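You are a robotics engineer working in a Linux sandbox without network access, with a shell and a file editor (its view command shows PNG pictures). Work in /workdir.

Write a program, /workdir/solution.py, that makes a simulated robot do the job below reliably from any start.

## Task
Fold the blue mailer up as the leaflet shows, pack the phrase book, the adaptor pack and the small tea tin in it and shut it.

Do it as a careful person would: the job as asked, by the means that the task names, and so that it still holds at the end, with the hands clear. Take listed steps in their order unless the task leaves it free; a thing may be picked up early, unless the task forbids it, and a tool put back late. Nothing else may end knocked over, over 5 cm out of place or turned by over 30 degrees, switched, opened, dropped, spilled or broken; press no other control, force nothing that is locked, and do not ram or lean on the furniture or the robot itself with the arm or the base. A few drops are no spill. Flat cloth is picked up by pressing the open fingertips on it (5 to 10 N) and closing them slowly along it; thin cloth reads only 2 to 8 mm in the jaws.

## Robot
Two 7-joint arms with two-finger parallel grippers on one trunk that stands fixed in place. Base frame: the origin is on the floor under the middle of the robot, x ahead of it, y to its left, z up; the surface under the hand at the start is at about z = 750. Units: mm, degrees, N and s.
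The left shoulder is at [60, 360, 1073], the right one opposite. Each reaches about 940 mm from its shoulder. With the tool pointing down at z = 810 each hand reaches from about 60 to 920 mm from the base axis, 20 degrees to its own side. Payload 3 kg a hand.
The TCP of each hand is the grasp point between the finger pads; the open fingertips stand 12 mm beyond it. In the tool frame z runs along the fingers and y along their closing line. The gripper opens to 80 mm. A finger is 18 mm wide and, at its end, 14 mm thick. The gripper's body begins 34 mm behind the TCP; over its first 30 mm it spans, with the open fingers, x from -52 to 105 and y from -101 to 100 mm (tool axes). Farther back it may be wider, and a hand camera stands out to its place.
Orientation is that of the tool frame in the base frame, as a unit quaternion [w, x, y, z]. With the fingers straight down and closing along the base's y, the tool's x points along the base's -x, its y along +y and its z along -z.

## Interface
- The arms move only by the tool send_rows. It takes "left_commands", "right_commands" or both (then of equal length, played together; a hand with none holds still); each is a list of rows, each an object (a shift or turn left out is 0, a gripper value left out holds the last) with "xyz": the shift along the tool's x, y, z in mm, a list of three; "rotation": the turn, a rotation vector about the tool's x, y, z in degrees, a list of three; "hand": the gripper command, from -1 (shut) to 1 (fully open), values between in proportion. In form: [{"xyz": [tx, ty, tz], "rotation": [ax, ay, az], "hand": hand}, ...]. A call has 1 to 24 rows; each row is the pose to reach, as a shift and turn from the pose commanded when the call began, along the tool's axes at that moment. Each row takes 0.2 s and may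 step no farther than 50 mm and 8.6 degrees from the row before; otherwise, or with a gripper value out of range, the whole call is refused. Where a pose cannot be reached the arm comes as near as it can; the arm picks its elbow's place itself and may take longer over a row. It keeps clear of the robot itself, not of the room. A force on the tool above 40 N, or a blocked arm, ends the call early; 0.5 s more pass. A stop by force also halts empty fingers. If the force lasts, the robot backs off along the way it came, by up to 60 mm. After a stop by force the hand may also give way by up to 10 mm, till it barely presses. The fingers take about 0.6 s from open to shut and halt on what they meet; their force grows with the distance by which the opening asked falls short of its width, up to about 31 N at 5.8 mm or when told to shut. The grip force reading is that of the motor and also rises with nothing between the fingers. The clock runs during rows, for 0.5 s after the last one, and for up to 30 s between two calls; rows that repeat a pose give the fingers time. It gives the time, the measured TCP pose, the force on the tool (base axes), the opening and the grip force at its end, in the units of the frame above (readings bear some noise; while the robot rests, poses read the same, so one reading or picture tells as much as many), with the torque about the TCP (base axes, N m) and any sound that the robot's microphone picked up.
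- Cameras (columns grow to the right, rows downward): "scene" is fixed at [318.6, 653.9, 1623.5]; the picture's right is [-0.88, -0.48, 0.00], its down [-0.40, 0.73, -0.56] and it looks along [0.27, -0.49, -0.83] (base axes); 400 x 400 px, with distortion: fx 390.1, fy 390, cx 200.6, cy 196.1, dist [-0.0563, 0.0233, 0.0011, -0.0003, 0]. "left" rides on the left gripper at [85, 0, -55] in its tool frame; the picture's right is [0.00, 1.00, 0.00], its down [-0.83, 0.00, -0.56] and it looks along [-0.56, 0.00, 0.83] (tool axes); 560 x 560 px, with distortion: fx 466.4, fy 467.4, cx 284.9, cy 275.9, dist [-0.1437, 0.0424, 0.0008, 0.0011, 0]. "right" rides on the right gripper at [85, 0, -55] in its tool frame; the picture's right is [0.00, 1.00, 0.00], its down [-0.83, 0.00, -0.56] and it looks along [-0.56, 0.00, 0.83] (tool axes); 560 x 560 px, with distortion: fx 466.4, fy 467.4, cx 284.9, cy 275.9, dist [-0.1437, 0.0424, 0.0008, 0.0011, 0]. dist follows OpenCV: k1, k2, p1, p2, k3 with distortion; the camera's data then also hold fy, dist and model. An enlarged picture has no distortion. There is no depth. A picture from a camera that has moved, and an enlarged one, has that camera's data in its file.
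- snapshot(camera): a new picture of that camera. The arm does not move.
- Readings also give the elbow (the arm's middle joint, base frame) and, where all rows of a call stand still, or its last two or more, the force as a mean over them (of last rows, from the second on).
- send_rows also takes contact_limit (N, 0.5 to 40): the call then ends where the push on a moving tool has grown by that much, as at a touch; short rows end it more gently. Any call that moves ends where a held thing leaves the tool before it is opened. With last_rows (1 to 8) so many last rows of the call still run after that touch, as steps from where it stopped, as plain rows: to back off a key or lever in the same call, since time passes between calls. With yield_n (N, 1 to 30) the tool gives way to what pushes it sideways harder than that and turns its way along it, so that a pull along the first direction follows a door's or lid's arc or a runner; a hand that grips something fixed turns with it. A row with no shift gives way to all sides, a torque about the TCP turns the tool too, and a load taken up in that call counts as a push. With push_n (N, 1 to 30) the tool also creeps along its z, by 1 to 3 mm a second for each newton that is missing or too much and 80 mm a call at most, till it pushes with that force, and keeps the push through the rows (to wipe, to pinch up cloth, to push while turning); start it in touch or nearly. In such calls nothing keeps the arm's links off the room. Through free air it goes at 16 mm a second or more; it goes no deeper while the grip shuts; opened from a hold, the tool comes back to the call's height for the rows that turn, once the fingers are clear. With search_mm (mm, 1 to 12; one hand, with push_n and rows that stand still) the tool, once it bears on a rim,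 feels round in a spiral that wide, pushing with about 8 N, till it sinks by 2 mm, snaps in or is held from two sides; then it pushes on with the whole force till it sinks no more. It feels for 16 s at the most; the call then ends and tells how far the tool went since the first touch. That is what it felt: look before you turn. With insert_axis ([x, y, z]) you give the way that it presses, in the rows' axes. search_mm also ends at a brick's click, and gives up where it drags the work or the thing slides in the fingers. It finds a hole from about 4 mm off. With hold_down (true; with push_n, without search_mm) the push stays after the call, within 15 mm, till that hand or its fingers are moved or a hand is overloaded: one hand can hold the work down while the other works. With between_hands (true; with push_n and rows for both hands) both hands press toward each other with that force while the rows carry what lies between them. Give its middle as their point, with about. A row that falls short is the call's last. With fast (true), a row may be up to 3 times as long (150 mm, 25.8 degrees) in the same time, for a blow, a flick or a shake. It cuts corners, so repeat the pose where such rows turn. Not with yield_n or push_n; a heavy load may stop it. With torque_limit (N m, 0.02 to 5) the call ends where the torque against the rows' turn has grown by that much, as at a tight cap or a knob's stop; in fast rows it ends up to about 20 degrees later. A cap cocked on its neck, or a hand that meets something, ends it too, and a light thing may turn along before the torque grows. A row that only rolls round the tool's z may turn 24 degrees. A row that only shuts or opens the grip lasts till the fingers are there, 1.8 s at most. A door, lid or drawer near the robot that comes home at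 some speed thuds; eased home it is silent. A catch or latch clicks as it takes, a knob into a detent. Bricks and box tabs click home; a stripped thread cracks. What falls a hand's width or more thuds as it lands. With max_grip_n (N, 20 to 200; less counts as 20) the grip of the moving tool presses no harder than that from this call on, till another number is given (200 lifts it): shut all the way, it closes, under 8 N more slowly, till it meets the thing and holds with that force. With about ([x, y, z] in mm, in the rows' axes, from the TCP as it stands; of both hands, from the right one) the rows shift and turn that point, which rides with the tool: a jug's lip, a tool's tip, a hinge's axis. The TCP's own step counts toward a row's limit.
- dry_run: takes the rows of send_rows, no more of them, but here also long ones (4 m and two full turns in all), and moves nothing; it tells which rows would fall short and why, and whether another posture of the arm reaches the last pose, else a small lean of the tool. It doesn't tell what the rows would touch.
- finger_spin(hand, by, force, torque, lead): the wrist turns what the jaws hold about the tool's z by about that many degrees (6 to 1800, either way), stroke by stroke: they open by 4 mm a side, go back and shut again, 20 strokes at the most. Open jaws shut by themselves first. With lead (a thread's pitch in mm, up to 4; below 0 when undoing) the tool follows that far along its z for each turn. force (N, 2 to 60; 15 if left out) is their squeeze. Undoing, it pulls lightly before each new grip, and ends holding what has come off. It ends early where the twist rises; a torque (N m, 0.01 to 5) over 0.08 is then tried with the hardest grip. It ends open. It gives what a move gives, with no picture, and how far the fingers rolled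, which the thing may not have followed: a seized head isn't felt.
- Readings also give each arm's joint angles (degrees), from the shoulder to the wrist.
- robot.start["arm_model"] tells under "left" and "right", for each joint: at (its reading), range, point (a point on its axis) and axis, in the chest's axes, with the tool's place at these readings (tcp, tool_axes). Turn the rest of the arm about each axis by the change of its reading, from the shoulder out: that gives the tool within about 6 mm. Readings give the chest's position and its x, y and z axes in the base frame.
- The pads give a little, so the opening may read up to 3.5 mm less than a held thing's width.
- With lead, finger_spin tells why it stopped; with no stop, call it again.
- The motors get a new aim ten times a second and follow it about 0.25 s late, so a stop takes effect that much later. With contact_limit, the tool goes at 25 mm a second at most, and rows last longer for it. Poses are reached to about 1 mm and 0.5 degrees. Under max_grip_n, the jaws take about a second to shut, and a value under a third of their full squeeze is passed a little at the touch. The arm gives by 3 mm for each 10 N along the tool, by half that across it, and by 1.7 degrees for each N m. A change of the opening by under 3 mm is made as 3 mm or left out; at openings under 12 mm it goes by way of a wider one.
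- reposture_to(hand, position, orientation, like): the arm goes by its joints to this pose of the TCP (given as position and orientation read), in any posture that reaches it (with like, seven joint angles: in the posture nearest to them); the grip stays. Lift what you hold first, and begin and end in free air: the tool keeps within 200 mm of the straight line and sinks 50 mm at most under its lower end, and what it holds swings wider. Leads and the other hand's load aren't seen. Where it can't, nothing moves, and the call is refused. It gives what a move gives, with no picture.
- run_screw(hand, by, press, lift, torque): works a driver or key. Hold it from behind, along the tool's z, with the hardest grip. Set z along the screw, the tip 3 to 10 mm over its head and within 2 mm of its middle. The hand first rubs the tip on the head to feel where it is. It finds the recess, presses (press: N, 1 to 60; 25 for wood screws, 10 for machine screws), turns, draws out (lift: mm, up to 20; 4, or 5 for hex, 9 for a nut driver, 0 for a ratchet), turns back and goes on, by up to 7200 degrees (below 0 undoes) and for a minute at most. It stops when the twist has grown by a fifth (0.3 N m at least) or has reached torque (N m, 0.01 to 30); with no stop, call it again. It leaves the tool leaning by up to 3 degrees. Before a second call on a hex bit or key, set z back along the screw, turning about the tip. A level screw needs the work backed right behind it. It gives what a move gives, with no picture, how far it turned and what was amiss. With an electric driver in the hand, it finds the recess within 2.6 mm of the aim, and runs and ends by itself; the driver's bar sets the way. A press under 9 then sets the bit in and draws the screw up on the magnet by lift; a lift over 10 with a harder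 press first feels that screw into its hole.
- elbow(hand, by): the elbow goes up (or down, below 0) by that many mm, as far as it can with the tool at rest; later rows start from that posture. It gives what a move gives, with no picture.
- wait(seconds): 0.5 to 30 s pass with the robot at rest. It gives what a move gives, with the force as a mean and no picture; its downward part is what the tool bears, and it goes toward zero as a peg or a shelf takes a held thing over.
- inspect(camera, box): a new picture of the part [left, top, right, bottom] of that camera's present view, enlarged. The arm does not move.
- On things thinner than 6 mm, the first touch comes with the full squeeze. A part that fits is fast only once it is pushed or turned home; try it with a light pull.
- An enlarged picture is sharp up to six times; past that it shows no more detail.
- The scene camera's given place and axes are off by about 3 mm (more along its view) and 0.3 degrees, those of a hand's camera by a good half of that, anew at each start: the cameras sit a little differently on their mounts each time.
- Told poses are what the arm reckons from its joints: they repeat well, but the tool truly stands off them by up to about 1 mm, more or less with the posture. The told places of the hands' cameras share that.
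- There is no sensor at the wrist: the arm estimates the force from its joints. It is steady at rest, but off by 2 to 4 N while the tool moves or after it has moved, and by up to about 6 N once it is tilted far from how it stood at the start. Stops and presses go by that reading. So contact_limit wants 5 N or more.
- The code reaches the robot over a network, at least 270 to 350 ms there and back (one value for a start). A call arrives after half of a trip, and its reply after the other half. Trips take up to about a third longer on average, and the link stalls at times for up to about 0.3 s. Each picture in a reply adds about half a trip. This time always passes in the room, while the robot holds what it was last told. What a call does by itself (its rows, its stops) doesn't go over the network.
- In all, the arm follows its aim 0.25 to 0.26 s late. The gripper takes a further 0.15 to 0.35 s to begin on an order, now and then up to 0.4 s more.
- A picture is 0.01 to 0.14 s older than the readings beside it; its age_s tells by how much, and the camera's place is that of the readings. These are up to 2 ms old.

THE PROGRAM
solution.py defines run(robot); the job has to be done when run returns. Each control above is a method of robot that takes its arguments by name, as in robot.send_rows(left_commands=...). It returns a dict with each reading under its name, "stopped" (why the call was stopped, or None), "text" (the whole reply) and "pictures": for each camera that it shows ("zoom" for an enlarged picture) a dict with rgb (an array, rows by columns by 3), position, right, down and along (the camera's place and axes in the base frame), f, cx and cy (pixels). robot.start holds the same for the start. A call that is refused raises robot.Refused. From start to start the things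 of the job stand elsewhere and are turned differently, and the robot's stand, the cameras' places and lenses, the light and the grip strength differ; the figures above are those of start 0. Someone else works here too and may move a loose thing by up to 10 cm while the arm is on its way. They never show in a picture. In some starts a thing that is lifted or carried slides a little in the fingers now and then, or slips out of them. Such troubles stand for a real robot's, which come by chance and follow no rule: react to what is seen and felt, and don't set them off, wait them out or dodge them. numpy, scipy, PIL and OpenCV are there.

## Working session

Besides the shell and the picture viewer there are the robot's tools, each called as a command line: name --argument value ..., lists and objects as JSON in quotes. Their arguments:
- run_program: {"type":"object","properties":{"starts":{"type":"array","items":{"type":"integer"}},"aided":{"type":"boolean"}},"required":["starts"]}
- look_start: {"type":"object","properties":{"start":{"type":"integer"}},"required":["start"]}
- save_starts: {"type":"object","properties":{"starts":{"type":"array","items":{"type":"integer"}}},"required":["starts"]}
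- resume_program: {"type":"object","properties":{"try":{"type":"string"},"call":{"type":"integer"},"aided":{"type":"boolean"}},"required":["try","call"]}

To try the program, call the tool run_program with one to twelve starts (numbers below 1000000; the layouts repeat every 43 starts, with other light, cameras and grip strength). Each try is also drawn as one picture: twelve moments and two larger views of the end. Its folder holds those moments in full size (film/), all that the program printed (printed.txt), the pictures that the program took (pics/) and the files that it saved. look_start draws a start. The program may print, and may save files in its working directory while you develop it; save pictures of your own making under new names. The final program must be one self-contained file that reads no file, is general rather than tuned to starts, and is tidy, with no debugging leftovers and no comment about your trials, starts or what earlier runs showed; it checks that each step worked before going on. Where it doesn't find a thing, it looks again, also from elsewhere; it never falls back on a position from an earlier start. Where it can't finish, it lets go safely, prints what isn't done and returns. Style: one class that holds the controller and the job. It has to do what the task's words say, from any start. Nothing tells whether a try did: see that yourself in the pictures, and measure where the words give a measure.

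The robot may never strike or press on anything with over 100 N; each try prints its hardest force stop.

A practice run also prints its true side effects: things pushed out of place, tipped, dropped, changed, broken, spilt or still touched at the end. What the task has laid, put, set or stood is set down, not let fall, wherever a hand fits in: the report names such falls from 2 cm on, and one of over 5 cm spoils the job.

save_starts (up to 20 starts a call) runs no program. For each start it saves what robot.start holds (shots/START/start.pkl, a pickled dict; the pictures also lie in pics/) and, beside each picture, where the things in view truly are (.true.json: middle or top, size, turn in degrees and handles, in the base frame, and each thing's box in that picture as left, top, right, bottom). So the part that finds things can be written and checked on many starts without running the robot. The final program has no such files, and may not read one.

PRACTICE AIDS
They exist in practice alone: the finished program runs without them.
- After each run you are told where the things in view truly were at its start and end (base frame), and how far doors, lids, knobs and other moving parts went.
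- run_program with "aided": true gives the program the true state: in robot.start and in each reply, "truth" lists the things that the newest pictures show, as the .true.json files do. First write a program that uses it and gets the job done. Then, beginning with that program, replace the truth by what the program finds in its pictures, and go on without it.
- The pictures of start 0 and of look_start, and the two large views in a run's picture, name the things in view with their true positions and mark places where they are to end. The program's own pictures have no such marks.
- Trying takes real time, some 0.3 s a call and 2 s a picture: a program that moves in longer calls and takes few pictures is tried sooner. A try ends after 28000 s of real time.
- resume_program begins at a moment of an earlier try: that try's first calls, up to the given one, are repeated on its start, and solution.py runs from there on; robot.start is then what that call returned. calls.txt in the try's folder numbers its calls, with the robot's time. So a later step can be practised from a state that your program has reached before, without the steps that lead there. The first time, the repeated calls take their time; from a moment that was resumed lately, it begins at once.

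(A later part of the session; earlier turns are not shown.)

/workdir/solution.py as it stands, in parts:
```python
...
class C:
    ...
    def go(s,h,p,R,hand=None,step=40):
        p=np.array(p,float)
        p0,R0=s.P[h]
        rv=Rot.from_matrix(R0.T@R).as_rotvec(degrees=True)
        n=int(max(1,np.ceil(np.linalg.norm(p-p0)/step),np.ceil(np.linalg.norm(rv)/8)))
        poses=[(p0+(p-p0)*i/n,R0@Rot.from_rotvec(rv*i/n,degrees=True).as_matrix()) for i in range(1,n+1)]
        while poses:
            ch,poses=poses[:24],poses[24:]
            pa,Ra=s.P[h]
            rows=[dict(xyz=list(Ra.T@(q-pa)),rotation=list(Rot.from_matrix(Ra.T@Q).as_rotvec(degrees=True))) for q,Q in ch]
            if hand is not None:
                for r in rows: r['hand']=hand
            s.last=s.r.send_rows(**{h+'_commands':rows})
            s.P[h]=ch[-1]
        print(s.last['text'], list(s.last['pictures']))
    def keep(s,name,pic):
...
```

run_program --starts '[19]' --aided true

```text
start 19: the program ran to its end; ended at 16 s after 15 calls; force stops 0; side effects: none; picture: runs/003_start19/film.png
truly, at the start (base frame, mm): blue mailer middle [539.0, 175.0, 751.0], turned -90.0 degrees; phrase book middle [656.0, -284.0, 762.0], turned 160.0 degrees; blue mailer inside top [543.0, 175.0, 753.0], turned -90.0 degrees; adaptor pack middle [693.0, -196.0, 763.0], turned 153.0 degrees; small tea tin middle [724.0, -120.0, 762.0], turned 157.0 degrees; blue mailer left outer wall middle [539.0, 298.0, 751.0], turned to -0.0 degrees (shut 90.0, open 0.0); blue mailer left wall top middle [538.0, 330.0, 751.0], turned to 0.0 degrees (shut 90.0, open 0.0); blue mailer left front ear middle [454.0, 290.0, 751.0], turned to -0.0 degrees (shut 90.0, open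 0.0); blue mailer left back ear middle [623.0, 291.0, 751.0], turned to 0.0 degrees (shut 90.0, open 0.0); blue mailer left inner wall middle [538.0, 362.0, 751.0], turned to 0.0 degrees (shut 90.0, open 0.0); blue mailer front wall middle [454.0, 175.0, 751.0], turned to 0.0 degrees (shut 90.0, open 0.0); gift tray middle [686.0, -212.0, 754.0], turned 157.0 degrees; blue mailer back wall middle [625.0, 176.0, 751.0], turned to -0.0 degrees (shut 90.0, open 0.0); blue mailer left lid wing middle [709.0, 280.0, 751.0], turned to 0.0 degrees (shut 90.0, open 0.0); blue mailer lid middle [709.0, 176.0, 751.0], turned to -0.0 degrees (shut 90.0, open 0.0); blue mailer right outer wall middle [540.0, 53.0, 751.0], turned to -0.0 degrees (shut 90.0, open 0.0)
truly, at the end (base frame, mm): blue mailer middle [539.0, 175.0, 751.0], turned -90.0 degrees; phrase book middle [656.0, -284.0, 762.0], turned 160.0 degrees; blue mailer inside top [543.0, 175.0, 753.0], turned -90.0 degrees; adaptor pack middle [693.0, -196.0, 763.0], turned 153.0 degrees; small tea tin middle [724.0, -120.0, 762.0], turned 157.0 degrees; gift tray middle [686.0, -212.0, 754.0], turned 157.0 degrees; blue mailer left back ear middle [623.0, 291.0, 751.0], turned to 0.0 degrees (shut 90.0, open 0.0); blue mailer back wall middle [625.0, 176.0, 751.0], turned to -0.0 degrees (shut 90.0, open 0.0); blue mailer left outer wall middle [539.0, 298.0, 751.0], turned to -0.0 degrees (shut 90.0, open 0.0); blue mailer left wall top middle [538.0, 330.0, 751.0], turned to 0.0 degrees (shut 90.0, open 0.0); blue mailer left lid wing middle [709.0, 280.0, 751.0], turned to 0.0 degrees (shut 90.0, open 0.0); blue mailer lid middle [709.0, 176.0, 751.0], turned to -0.0 degrees (shut 90.0, open 0.0); blue mailer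 left inner wall middle [538.0, 362.0, 751.0], turned to 0.0 degrees (shut 90.0, open 0.0); blue mailer left front ear middle [454.0, 290.0, 751.0], turned to -0.0 degrees (shut 90.0, open 0.0); blue mailer front wall middle [454.0, 175.0, 751.0], turned to 0.0 degrees (shut 90.0, open 0.0); blue mailer right back ear middle [624.0, 61.0, 751.0], turned to 0.0 degrees (shut 90.0, open 0.0)
truly, parts that move: blue mailer left outer wall turns from 90 (shut) to 0 (open) degrees: -0 at the start, -0 to -0 on the way, -0 at the end; blue mailer left wall top turns from 90 (shut) to 0 (open) degrees: 0 at the start, 0 to 0 on the way, 0 at the end; blue mailer left front ear turns from 90 (shut) to 0 (open) degrees: -0 at the start, -0 to -0 on the way, -0 at the end; blue mailer left back ear turns from 90 (shut) to 0 (open) degrees: 0 at the start, 0 to 0 on the way, 0 at the end; blue mailer left inner wall turns from 90 (shut) to 0 (open) degrees: 0 at the start, 0 to 0 on the way, 0 at the end; blue mailer front wall turns from 90 (shut) to 0 (open) degrees: 0 at the start, 0 to 0 on the way, 0 at the end; blue mailer back wall turns from 90 (shut) to 0 (open) degrees: -0 at the start, -0 to -0 on the way, -0 at the end; blue mailer left lid wing turns from 90 (shut) to 0 (open) degrees: 0 at the start, 0 to 0 on the way, 0 at the end
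 [90.9, -350.1, 1398.0]
left joints allow a turn about the tool's z of: [270.0, -150.0]
chest position: [-0.0, -0.0, 1072.9]
chest axes: [[1.0, 0.0, 0.0], [0.0, 1.0, 0.0], [0.0, 0.0, 1.0]] []
time_s: 4.0
left_position: [500.2, 245.2, 1099.7]
left_orientation: [0.003, -0.001, 1.0, 0.0]
left_wrist_force: [-0.5, 1.4, -1.3]
left_moment: [-0.16, -0.05, -0.27]
left_width: 80.0
left_grasp_force: 0.1
left_joint angles: [8.7, -17.5, 5.5, 133.2, 1.8, 64.0, 13.3]
left_elbow: [42.0, 355.0, 1399.1]
right_position: [507.0, -277.5, 984.9]
right_orientation: [0.0, 0.0, 1.0, 0.0]
right_wrist_force: [0.1, -0.1, 0.7]
right_moment: [-0.15, -0.14, -0.09]
right_width: 80.0
right_grasp_force: 0.1
right_joint angles: [6.0, -9.0, 4.5, 142.8, 1.0, 46.3, 9.8]
right_elbow: [90.9, -350.1, 1398.0]
left joints allow a turn about the tool's z of: [230.0, -110.0]
chest position: [0.2, -0.1, 1072.9]
chest axes: [[1.0, 0.0, -0.0002], [0.0, 1.0, 0.0001], [0.0002, -0.0001, 1.0]] []
time_s: 6.0
left_position: [618.6, 174.9, 1131.1]
left_orientation: [-0.289, 0.0, 0.957, 0.0]
left_wrist_force: [-1.1, 0.9, -0.4]
left_moment: [-0.21, 0.03, -0.21]
left_width: 80.0
left_grasp_force: 0.1
left_joint angles: [10.2, 31.5, 7.0, 63.6, 6.6, 117.3, 18.6]
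left_elbow: [289.0, 308.1, 1299.8]
right_position: [506.5, -277.4, 985.3]
right_orientation: [0.0, 0.0, 1.0, 0.0]
right_wrist_force: [-0.3, -1.1, 0.0]
right_moment: [0.14, -0.08, -0.02]
right_width: 80.0
right_grasp_force: 0.1
right_joint angles: [6.0, -9.1, 4.5, 142.8, 0.9, 46.2, 9.8]
right_elbow: [90.9, -350.1, 1398.0]
left joints allow a turn about the tool's z of: [240.0, -110.0]
chest position: [-0.4, -0.0, 1072.9]
chest axes: [[1.0, 0.0, 0.0004], [0.0, 1.0, 0.0], [-0.0004, 0.0, 1.0]] []
time_s: 12.1
left_position: [600.5, 245.0, 1050.1]
left_orientation: [0.131, -0.002, 0.991, -0.001]
left_wrist_force: [-1.1, -0.8, -0.3]
left_moment: [0.17, -0.32, -0.18]
left_width: 80.0
left_grasp_force: 0.1
left_joint angles: [8.2, -4.2, 4.3, 131.4, -4.7, 38.1, 16.1]
left_elbow: [116.9, 345.2, 1393.8]
right_position: [507.1, -277.1, 984.8]
right_orientation: [-0.001, 0.0, 1.0, 0.0]
right_wrist_force: [0.2, -0.3, -0.3]
right_moment: [0.07, 0.07, -0.04]
right_width: 80.0
right_grasp_force: 0.0
right_joint angles: [6.0, -9.0, 4.5, 142.7, 1.0, 46.3, 9.8]
right_elbow: [90.9, -350.1, 1398.0]
left joints allow a turn about the tool's z of: [220.0, -100.0]
chest position: [-0.0, -0.1, 1072.9]
chest axes: [[1.0, 0.0001, 0.0], [-0.0001, 1.0, 0.0001], [0.0, -0.0001, 1.0]] []
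```

```bash
cd /workdir; ls -R runs/003_start19; cat runs/003_start19/calls.txt | cut -c1-200
```

```text
runs/003_start19:
calls.txt
film
film.png
leaf.pkl
leaf.png
leaf2.pkl
leaf2.png
leafz0.pkl
leafz0.png
leafz1.pkl
leafz1.png
leafz2.pkl
leafz2.png
leafz3.pkl
leafz3.png
pics
printed.txt
solution.py
top.pkl
top.png
topz0.pkl
topz0.png
topz1.pkl
topz1.png
topz2.pkl
topz2.png
topz3.pkl
topz3.png

runs/003_start19/film:
00_0s.png
01_0s.png
02_6s.png
03_6s.png
04_6s.png
05_6s.png
06_12s.png
07_12s.png
08_12s.png
09_12s.png
10_16s.png
11_16s.png

runs/003_start19/pics:
000_left.json
000_left.png
000_right.json
000_right.png
000_scene.json
000_scene.png
002_left.json
002_left.png
006_left.json
006_left.png
007_zoom.json
007_zoom.png
008_zoom.json
008_zoom.png
009_zoom.json
009_zoom.png
010_zoom.json
010_zoom.png
013_left.json
013_left.png
014_zoom.json
014_zoom.png
015_zoom.json
015_zoom.png
016_zoom.json
016_zoom.png
017_zoom.json
017_zoom.png
1 1.6 s send_rows
2 1.9 s snapshot
3 4.0 s send_rows
4 6.0 s send_rows
5 6.4 s snapshot
6 7.1 s inspect
7 7.9 s inspect
8 8.7 s inspect
9 9.4 s inspect
10 12.1 s send_rows
11 12.5 s snapshot
12 13.2 s inspect
13 13.9 s inspect
14 14.7 s inspect
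15 15.4 s inspect
```

View /workdir/runs/003_start19/film.png

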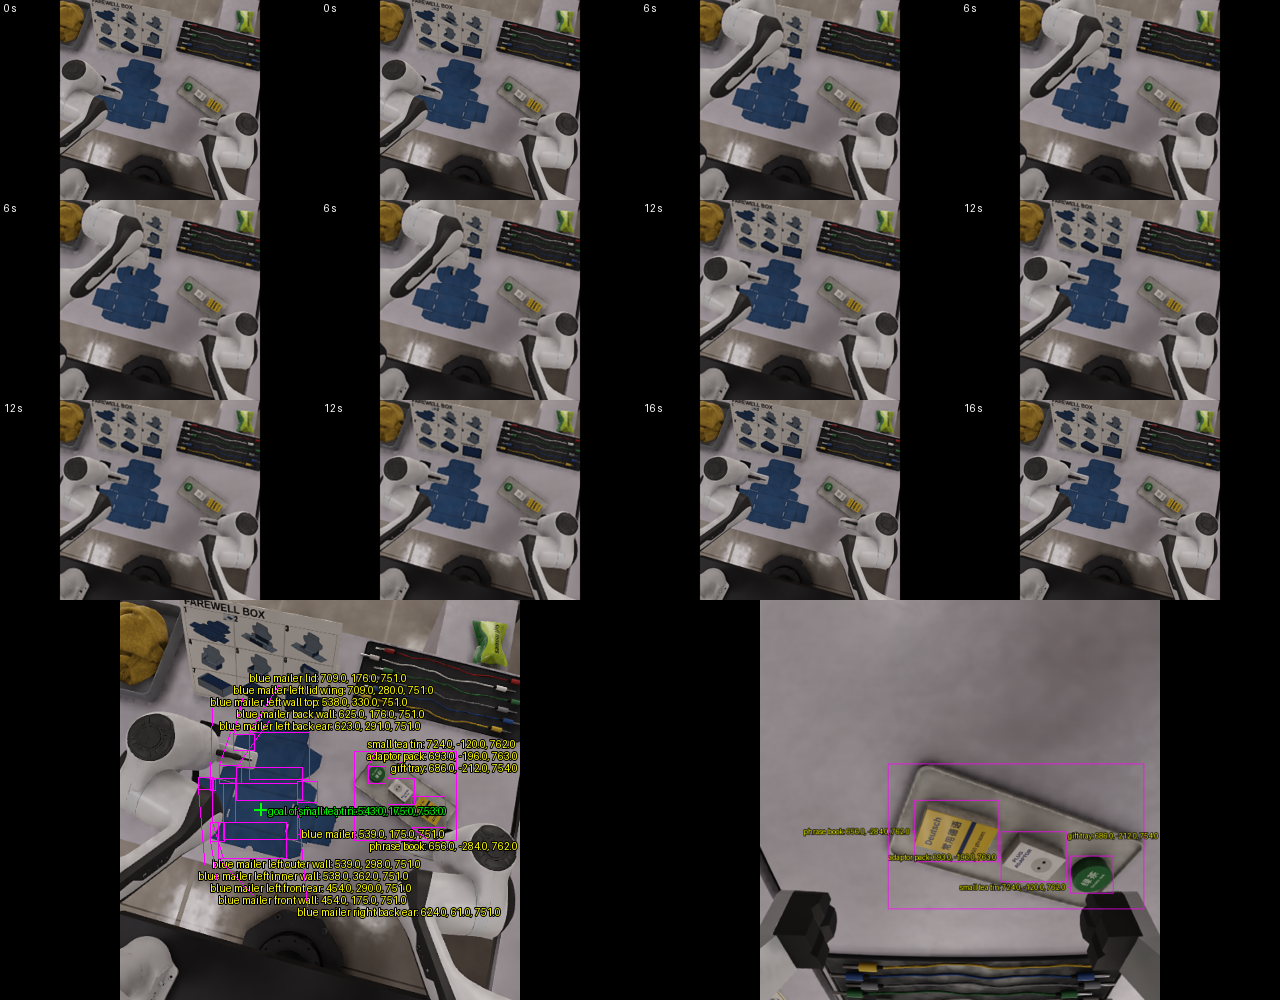

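```bash
cd /workdir; python3 -c "
from PIL import Image
d='runs/003_start19/'
print(Image.open(d+'leafz0.png').size)
a=Image.open(d+'leaf.png').rotate(180); b=Image.open(d+'top.png').rotate(180); c=Image.open(d+'leaf2.png').rotate(180)
W=Image.new('RGB',(1680,560)); W.paste(a,(0,0)); W.paste(b,(560,0)); W.paste(c,(1120,0)); W.save('tmp/m.png')
"
```

```text
(560, 560)
```

View /workdir/tmp/m.png

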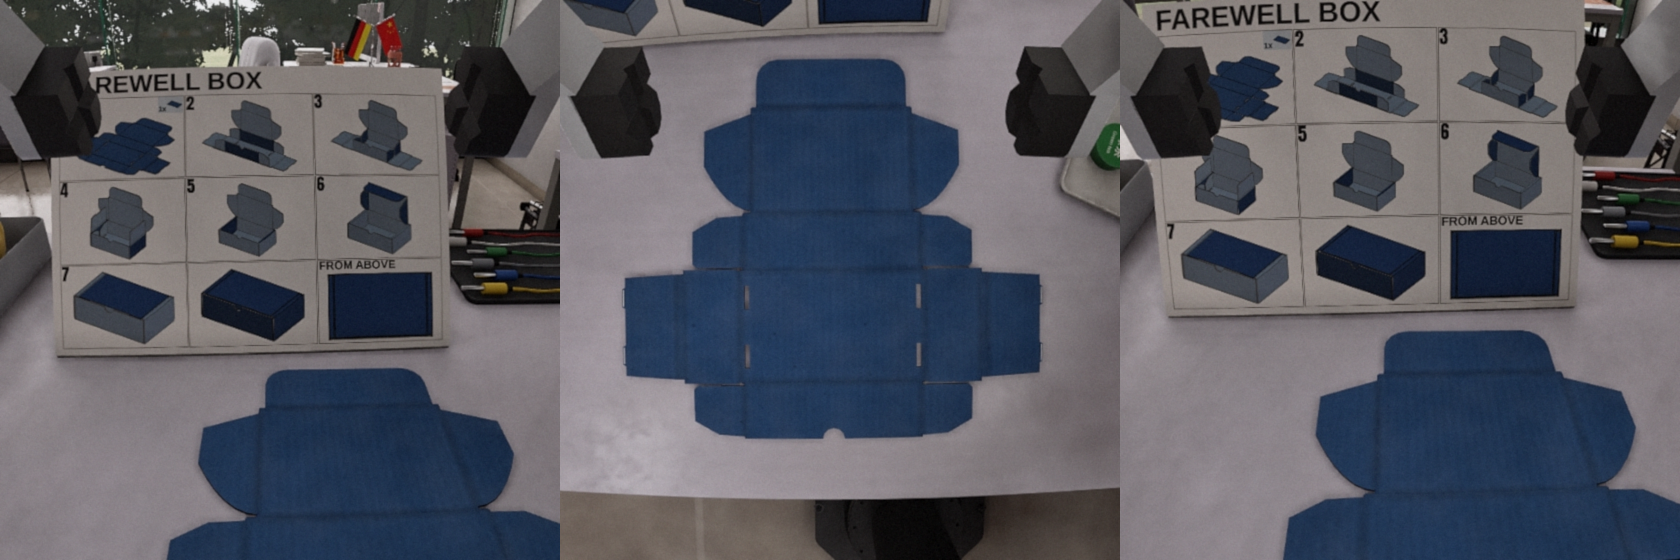

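```bash
cd /workdir; cat > tmp/vis.py <<'E'
import numpy as np, cv2, pickle, json
from PIL import Image
def project(pic,P):
    P=np.asarray(P,float); d=P-np.asarray(pic['position'])
    z=d@np.asarray(pic['along']); x=d@np.asarray(pic['right'])/z; y=d@np.asarray(pic['down'])/z
    k=pic.get('dist')
    if k is not None:
        r2=x*x+y*y; f=1+k[0]*r2+k[1]*r2*r2+k[4]*r2**3
        x,y=x*f+2*k[2]*x*y+k[3]*(r2+2*x*x), y*f+k[2]*(r2+2*y*y)+2*k[3]*x*y
    return np.stack([pic['f']*x+pic['cx'],pic.get('fy',pic['f'])*y+pic['cy']],-1)
def ortho(pic,c,yaw,xr,yr,s,z=753):
    a=np.radians(yaw); ex=np.array([np.cos(a),np.sin(a),0]); ey=np.array([-np.sin(a),np.cos(a),0])
    X,Y=np.meshgrid(np.arange(xr[0],xr[1],1/s),np.arange(yr[1],yr[0],-1/s))
    P=np.array([c[0],c[1],z])+X[...,None]*ex+Y[...,None]*ey
    uv=project(pic,P).astype(np.float32)
    return cv2.remap(pic['rgb'],uv[...,0],uv[...,1],cv2.INTER_CUBIC), (uv[...,0]>=0)&(uv[...,1]>=0)&(uv[...,0]<pic['rgb'].shape[1]-1)&(uv[...,1]<pic['rgb'].shape[0]-1)
E
python3 - <<'E'
import sys; sys.path.insert(0,'/workdir/tmp')
from vis import *
d='/workdir/runs/003_start19/'
out=None
s=3.5
for i in range(4):
    p=pickle.load(open(d+f'topz{i}.pkl','rb'))
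    if i==0: print({k:v for k,v in p.items() if k!='rgb'})
    o,m=ortho(p,(539,175),-90,(-240,240),(-130,300),s)
    if out is None: out=o*0
    out[m]=o[m]
out=np.clip(out.astype(float)*1.7,0,255).astype(np.uint8)
for x in range(-240,240,20):
    cv2.line(out,(int((x+240)*s),0),(int((x+240)*s),12),(255,0,0),1); cv2.putText(out,str(x),(int((x+240)*s)-10,24),0,.4,(255,0,0))
for y in range(-120,300,20):
    cv2.line(out,(0,int((300-y)*s)),(12,int((300-y)*s)),(255,0,0),1); cv2.putText(out,str(y),(14,int((300-y)*s)+4),0,.4,(255,0,0))
Image.fromarray(out).save('/workdir/tmp/o.png')
W=Image.new('RGB',(1120,1120))
for i in range(4): W.paste(Image.open(d+f'leafz{i}.png'),((i%2)*560,(i//2)*560))
W.rotate(180).crop((0,0,1000,680)).resize((1700,1156),Image.LANCZOS).point(lambda v:min(255,v*1.5)).save('/workdir/tmp/m.png')
E
```

```text
{'position': array([ 579.6,  175.3, 1222.9]), 'right': array([-7.0e-04,  1.0e+00,  1.1e-03]), 'down': array([1.0e+00, 7.0e-04, 8.3e-03]), 'along': array([ 0.0083,  0.0011, -1.    ]), 'f': 840.0, 'cx': 568.8, 'cy': 551.0, 'age_s': 0.086}
```

View /workdir/tmp/m.png

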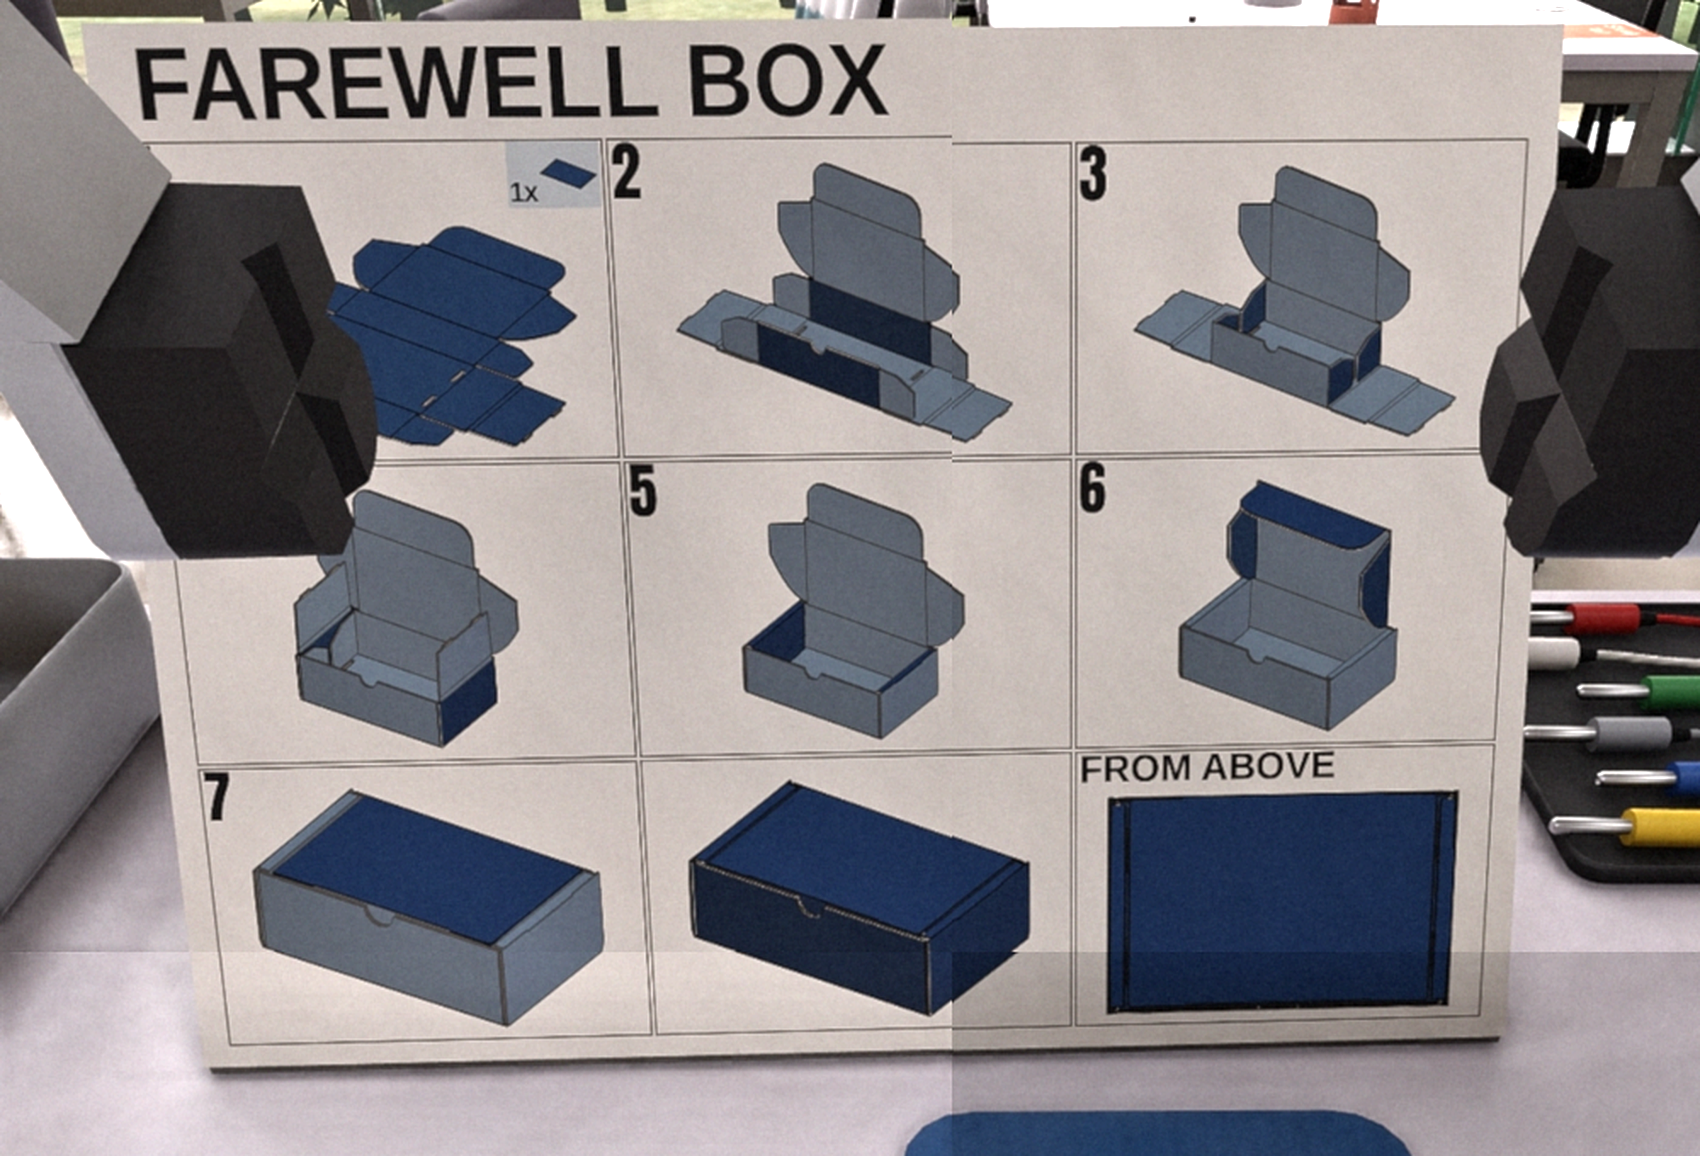

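View /workdir/tmp/o.png

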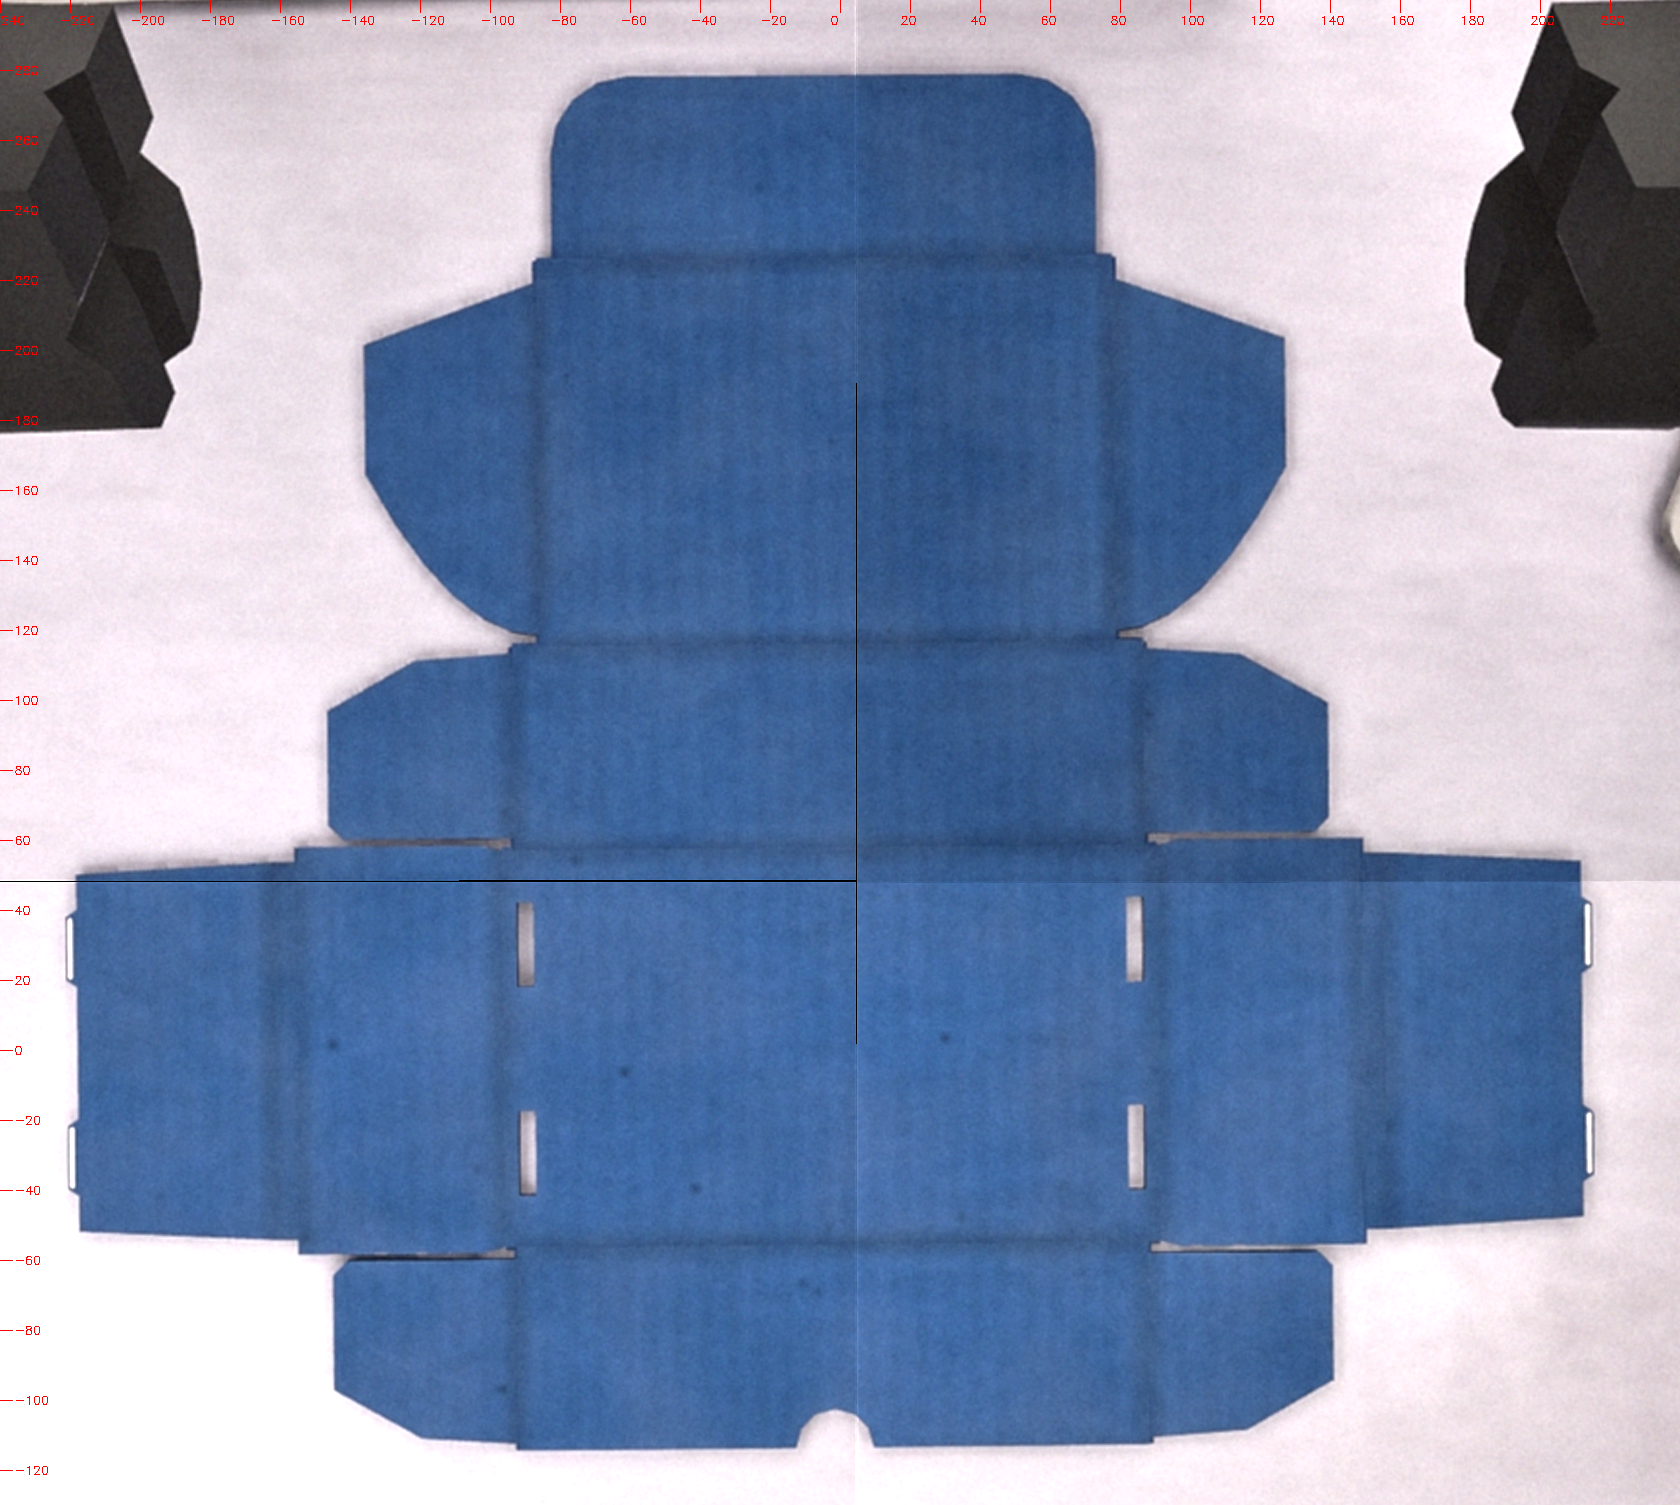

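```bash
cd /workdir
cat > tmp/lib.py <<'E'
import numpy as np, pickle
from scipy.spatial.transform import Rotation as Rot
from PIL import Image

def quat(q): return Rot.from_quat([q[1],q[2],q[3],q[0]]).as_matrix()
DOWN=np.diag([-1.,1,-1])
def rz(a): return Rot.from_euler('z',a,degrees=True).as_matrix()
def ry(a): return Rot.from_euler('y',a,degrees=True).as_matrix()
def rx(a): return Rot.from_euler('x',a,degrees=True).as_matrix()
def rv(R): return Rot.from_matrix(R).as_rotvec(degrees=True)
def vr(v): return Rot.from_rotvec(v,degrees=True).as_matrix()
A=lambda *a: np.array(a,float)
class C:
    def __init__(s,robot):
        s.r=robot; s.last=robot.start; s.T={}
        s.P={}; s.sync('left'); s.sync('right'); s.n=0
        s.truth(robot.start)
    def sync(s,h):
        s.P[h]=(np.array(s.last[h+'_position']),quat(s.last[h+'_orientation']))
    def truth(s,r):
        for t in r.get('truth') or []: s.T[t['name'].replace('blue mailer ','')]=t
        if 'blue mailer' in s.T:
            m=s.T['blue mailer']; s.o=A(m['centre'][0],m['centre'][1],750); s.M=rz(m['yaw'])
    def path(s,h,way,step=40,rstep=8):
        p0,R0=s.P[h]; out=[]
        for p,R in way:
            p=np.array(p,float); v=rv(R0.T@R)
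            n=int(max(1,np.ceil(np.linalg.norm(p-p0)/step),np.ceil(np.linalg.norm(v)/rstep)))
            out+=[(p0+(p-p0)*i/n,R0@vr(v*i/n)) for i in range(1,n+1)]
            p0,R0=p,R
        return out
    def go(s,h,*way,hand=None,step=40,tag='',**kw):
        poses=s.path(h,way,step)
        while poses:
            ch,poses=poses[:24],poses[24:]
            pa,Ra=s.P[h]
            rows=[dict(xyz=list(Ra.T@(q-pa)),rotation=list(rv(Ra.T@Q))) for q,Q in ch]
            if hand is not None:
                for r in rows: r['hand']=hand
            s.last=s.r.send_rows(**{h+'_commands':rows},**kw)
            s.P[h]=ch[-1]
            if s.last['stopped']:
                print('STOP',s.last['stopped']); s.sync(h); break
        s.rep(h,tag)
        return s.last
    def rep(s,h,tag=''):
        L=s.last; p=np.array(L[h+'_position'])
        e=p-s.P[h][0]; er=rv(quat(L[h+'_orientation'])@s.P[h][1].T)
        f=lambda v:np.round(v,1).tolist()
        print(f"{L['time_s']:.0f}s {tag} {h[0]} tcpM",f(s.M.T@(p-s.o)),'err',f(s.M.T@e),'rerr %.1f'%np.linalg.norm(er),'F',f(s.M.T@np.array(L[h+'_wrist_force'])),'w',L[h+'_width'],*[l for l in L['text'].split('\n') if 'sound' in l or 'short' in l])
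    def keep(s,name,pic):
        Image.fromarray(pic['rgb']).save(name+'.png'); pickle.dump(pic,open(name+'.pkl','wb'))
    def snap(s,cam,name=None):
        r=s.r.snapshot(camera=cam); s.truth(r)
        if name: s.keep(name,r['pictures'][cam])
        return r
    def state(s,tag,cam='scene',upd=False):
        r=s.r.snapshot(camera=cam); s.n+=1
        Image.fromarray(r['pictures'][cam]['rgb']).save(f's{s.n:02d}_{tag}.png')
        if upd: s.truth(r)
        s.show(tag,r)
    def show(s,tag,r):
        T={t['name'].replace('blue mailer ',''):t for t in r.get('truth') or []}
        m=T.get('blue mailer')
        print('##',tag,(m['centre'],m['yaw'],m['tilt']) if m else None,{''.join(w[0] for w in k.split()):int(t['now']) for k,t in sorted(T.items()) if 'now' in t})
    def W(s,x,y,z): return s.o+s.M@A(x,y,z)
E
cat > tmp/e.py <<'E'
def run(robot):
    c=C(robot)
    # right hand as the model, left camera looks at it
    c.go('right',([500,-120,1000],DOWN),hand=-1)
    Rl=rz(-90)@ry(-56)@DOWN
    c.go('left',([500,140,1080],rz(-90)@DOWN),([500,130,1100],Rl))
    c.snap('left','h0')
    c.keep('h0z',robot.inspect(camera='left',box=[180,180,380,380])['pictures']['zoom'])
    c.go('right',([500,-120,1000],rz(90)@DOWN))
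    c.snap('left','h1')
    c.keep('h1z',robot.inspect(camera='left',box=[180,180,380,380])['pictures']['zoom'])
    c.go('right',([500,-120,1000],rz(90)@DOWN),hand=0)
    c.snap('left','h2')
    print(c.last['text'])
    c.show('x',c.last)
    c.state('a')
E
cat tmp/lib.py tmp/e.py > solution.py
```

```text
(no output)
```

run_program --starts '[19]' --aided true

```text
start 19: the program ran to its end; ended at 16 s after 10 calls; force stops 0; side effects: none; picture: runs/004_start19/film.png
truly, at the start (base frame, mm): blue mailer middle [539.0, 175.0, 751.0], turned -90.0 degrees; phrase book middle [656.0, -284.0, 762.0], turned 160.0 degrees; blue mailer inside top [543.0, 175.0, 753.0], turned -90.0 degrees; adaptor pack middle [693.0, -196.0, 763.0], turned 153.0 degrees; small tea tin middle [724.0, -120.0, 762.0], turned 157.0 degrees; blue mailer left outer wall middle [539.0, 298.0, 751.0], turned to -0.0 degrees (shut 90.0, open 0.0); blue mailer left wall top middle [538.0, 330.0, 751.0], turned to 0.0 degrees (shut 90.0, open 0.0); blue mailer left front ear middle [454.0, 290.0, 751.0], turned to -0.0 degrees (shut 90.0, open 0.0); blue mailer left back ear middle [623.0, 291.0, 751.0], turned to 0.0 degrees (shut 90.0, open 0.0); blue mailer left inner wall middle [538.0, 362.0, 751.0], turned to 0.0 degrees (shut 90.0, open 0.0); blue mailer front wall middle [454.0, 175.0, 751.0], turned to 0.0 degrees (shut 90.0, open 0.0); gift tray middle [686.0, -212.0, 754.0], turned 157.0 degrees; blue mailer back wall middle [625.0, 176.0, 751.0], turned to -0.0 degrees (shut 90.0, open 0.0); blue mailer left lid wing middle [709.0, 280.0, 751.0], turned to 0.0 degrees (shut 90.0, open 0.0); blue mailer lid middle [709.0, 176.0, 751.0],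 turned to -0.0 degrees (shut 90.0, open 0.0); blue mailer right outer wall middle [540.0, 53.0, 751.0], turned to -0.0 degrees (shut 90.0, open 0.0)
truly, at the end (base frame, mm): blue mailer middle [539.0, 175.0, 751.0], turned -90.0 degrees; phrase book middle [656.0, -284.0, 762.0], turned 160.0 degrees; blue mailer inside top [543.0, 175.0, 753.0], turned -90.0 degrees; adaptor pack middle [693.0, -196.0, 763.0], turned 153.0 degrees; small tea tin middle [724.0, -120.0, 762.0], turned 157.0 degrees; blue mailer right inner wall middle [541.0, -11.0, 751.0], turned to 0.0 degrees (shut 90.0, open 0.0); blue mailer right wall top middle [540.0, 20.0, 751.0], turned to 0.0 degrees (shut 90.0, open 0.0); blue mailer right outer wall middle [540.0, 53.0, 751.0], turned to -0.0 degrees (shut 90.0, open 0.0); blue mailer right front ear middle [456.0, 60.0, 751.0], turned to -0.0 degrees (shut 90.0, open 0.0); gift tray middle [686.0, -212.0, 754.0], turned 157.0 degrees; blue mailer right back ear middle [624.0, 61.0, 751.0], turned to 0.0 degrees (shut 90.0, open 0.0); blue mailer front wall middle [454.0, 175.0, 751.0], turned to 0.0 degrees (shut 90.0, open 0.0); blue mailer back wall middle [625.0, 176.0, 751.0], turned to -0.0 degrees (shut 90.0, open 0.0); blue mailer right lid wing middle [710.0, 73.0, 751.0], turned to 0.0 degrees (shut 90.0, open 0.0); blue mailer left front ear middle [454.0, 290.0, 751.0], turned to -0.0 degrees (shut 90.0, open 0.0); blue mailer left outer wall middle [539.0, 298.0, 751.0], turned to -0.0 degrees (shut 90.0, open 0.0)
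truly, parts that move: blue mailer left outer wall turns from 90 (shut) to 0 (open) degrees: -0 at the start, -0 to -0 on the way, -0 at the end; blue mailer left wall top turns from 90 (shut) to 0 (open) degrees: 0 at the start, 0 to 0 on the way, 0 at the end; blue mailer left front ear turns from 90 (shut) to 0 (open) degrees: -0 at the start, -0 to -0 on the way, -0 at the end; blue mailer left back ear turns from 90 (shut) to 0 (open) degrees: 0 at the start, 0 to 0 on the way, 0 at the end; blue mailer left inner wall turns from 90 (shut) to 0 (open) degrees: 0 at the start, 0 to 0 on the way, 0 at the end; blue mailer front wall turns from 90 (shut) to 0 (open) degrees: 0 at the start, 0 to 0 on the way, 0 at the end; blue mailer back wall turns from 90 (shut) to 0 (open) degrees: -0 at the start, -0 to -0 on the way, -0 at the end; blue mailer left lid wing turns from 90 (shut) to 0 (open) degrees: 0 at the start, 0 to 0 on the way, 0 at the end
2s  r tcpM [294.4, -38.6, 250.2] err [-0.6, 0.4, 0.2] rerr 0.3 F [0.0, 1.4, 1.4] w 0.0
6s  l tcpM [45.5, -38.9, 349.8] err [0.5, 0.1, -0.2] rerr 0.2 F [-0.6, -0.4, 0.9] w 80.0
11s  r tcpM [294.1, -39.0, 250.1] err [-0.9, 0.0, 0.1] rerr 0.3 F [-0.9, 1.3, 0.5] w 0.0
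14s  r tcpM [294.1, -39.1, 250.1] err [-0.9, -0.1, 0.1] rerr 0.3 F [-1.0, 1.4, 0.6] w 40.0
time_s: 14.1
left_position: [499.9, 129.7, 1099.7]
left_orientation: [0.332, 0.625, 0.624, -0.332]
left_wrist_force: [-0.7, 0.9, 0.5]
left_mean force: [-0.62, 0.94, 0.56]
left_moment: [0.1, -0.01, -0.12]
left_width: 80.0
left_grasp_force: 0.1
left_joint angles: [25.7, -13.7, -12.3, 138.6, 64.0, 59.6, -114.1]
left_elbow: [71.0, 374.0, 1399.0]
right_position: [499.9, -119.1, 1000.1]
right_orientation: [0.003, 0.707, -0.707, 0.0]
right_wrist_force: [1.4, 1.0, 0.6]
right_mean force: [1.35, 0.95, 0.53]
right_moment: [0.01, 0.24, -0.05]
right_width: 40.0
right_grasp_force: 0.0
right_joint angles: [16.0, -2.7, 12.7, 132.8, 0.7, 50.1, -61.8]
right_elbow: [118.0, -325.0, 1392.0]
right joints allow a turn about the tool's z of: [180.0, -140.0]
chest position: [-0.0, -0.0, 1072.9]
chest axes: [[1.0, 0.0, 0.0], [0.0, 1.0, 0.0], [0.0, 0.0, 1.0]]
## x ([539.0, 175.0, 751.0], -90.0, 0) {'bw': 0, 'fw': 0, 'lfe': 0, 'low': 0, 'rbe': 0, 'rfe': 0, 'riw': 0, 'rlw': 0, 'row': 0, 'rwt': 0}
## a ([539.0, 175.0, 751.0], -90.0, 0) {'bw': 0, 'fw': 0, 'llw': 0, 'l': 0, 'rbe': 0, 'rfe': 0, 'riw': 0, 'rlw': 0, 'row': 0, 'rwt': 0}
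```

```bash
cd /workdir; python3 - <<'E'
import sys; sys.path.insert(0,'/workdir/tmp')
from vis import *
d='/workdir/runs/004_start19/'
outs=[]
for n,yp in (('h0',-120),('h1',-120),('h2',-120)):
    p=pickle.load(open(d+n+'.pkl','rb'))
    s=2.2
    X,Z=np.meshgrid(np.arange(-130,130,1/s),np.arange(220,-40,-1/s))
    P=np.stack([500-X,np.full_like(X,yp),1000+Z],-1)
    uv=project(p,P).astype(np.float32)
    o=cv2.remap(p['rgb'],uv[...,0],uv[...,1],cv2.INTER_CUBIC)
    for x in range(-120,130,20):
        cv2.line(o,(int((x+130)*s),0),(int((x+130)*s),8),(255,0,0),1); cv2.putText(o,str(x),(int((x+130)*s)-10,20),0,.35,(255,0,0))
    for y in range(-20,220,20):
        cv2.line(o,(0,int((220-y)*s)),(8,int((220-y)*s)),(255,0,0),1); cv2.putText(o,str(y),(10,int((220-y)*s)+4),0,.35,(255,0,0))
    outs.append(o); print(p['position'])
Image.fromarray(np.hstack(outs)).save('/workdir/tmp/m.png')
E
```

```text
[ 500.4  223.4 1060.6]
[ 500.4  223.5 1060.6]
[ 500.4  223.5 1060.6]
```

View /workdir/tmp/m.png

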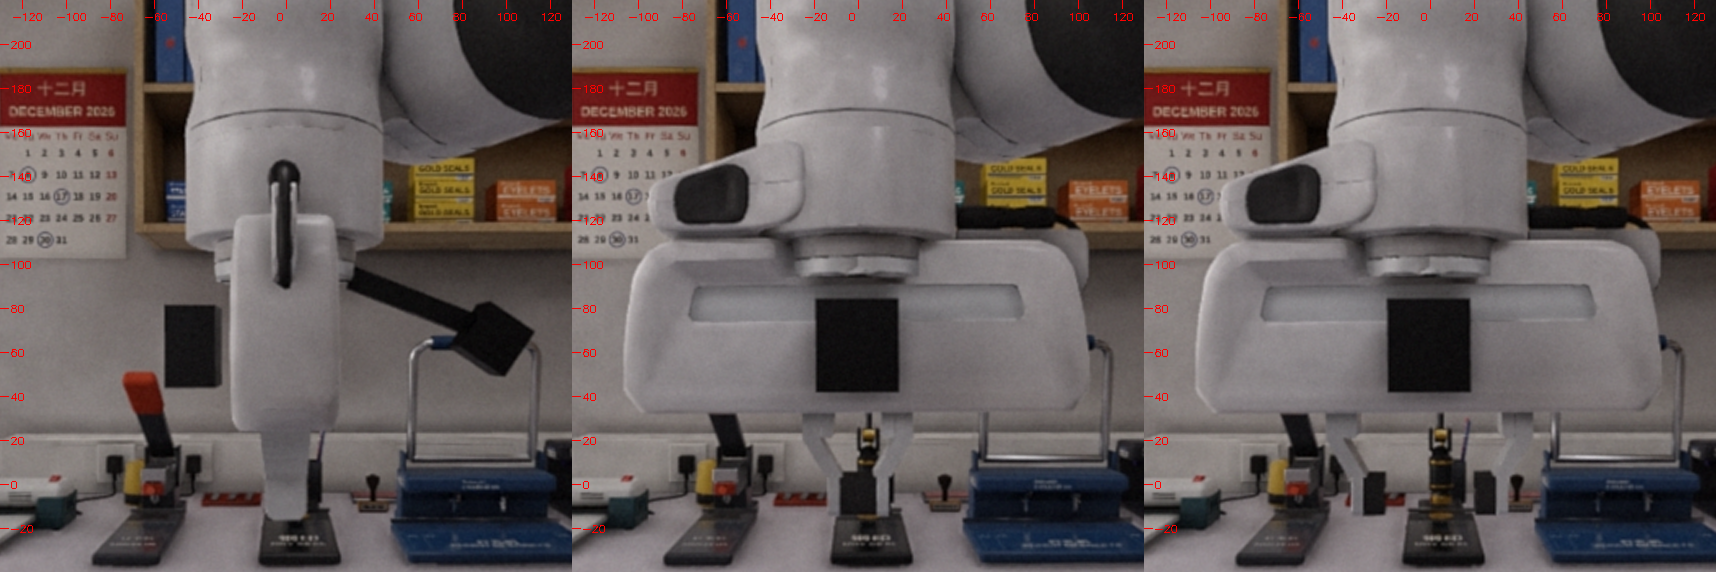

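```bash
cd /workdir; python3 - <<'E'
import sys; sys.path.insert(0,'/workdir/tmp')
from vis import *
d='/workdir/runs/004_start19/'
outs=[]
for n,yp in (('h0z',-106),('h1z',-110)):
    p=pickle.load(open(d+n+'.pkl','rb'))
    s=6
    X,Z=np.meshgrid(np.arange(-50,50,1/s),np.arange(60,-25,-1/s))
    P=np.stack([500-X,np.full_like(X,yp),1000+Z],-1)
    uv=project(p,P).astype(np.float32)
    o=cv2.remap(p['rgb'],uv[...,0],uv[...,1],cv2.INTER_CUBIC)
    for x in range(-40,50,10):
        cv2.line(o,(int((x+50)*s),0),(int((x+50)*s),8),(255,0,0),1); cv2.putText(o,str(x),(int((x+50)*s)-10,20),0,.35,(255,0,0))
    for y in range(-20,60,10):
        cv2.line(o,(0,int((60-y)*s)),(8,int((60-y)*s)),(255,0,0),1); cv2.putText(o,str(y),(10,int((60-y)*s)+4),0,.35,(255,0,0))
    outs.append(o); print(p['position'])
Image.fromarray(np.hstack(outs)).save('/workdir/tmp/m.png')
E
```

```text
[ 500.4  223.4 1060.6]
[ 500.4  223.5 1060.6]
```

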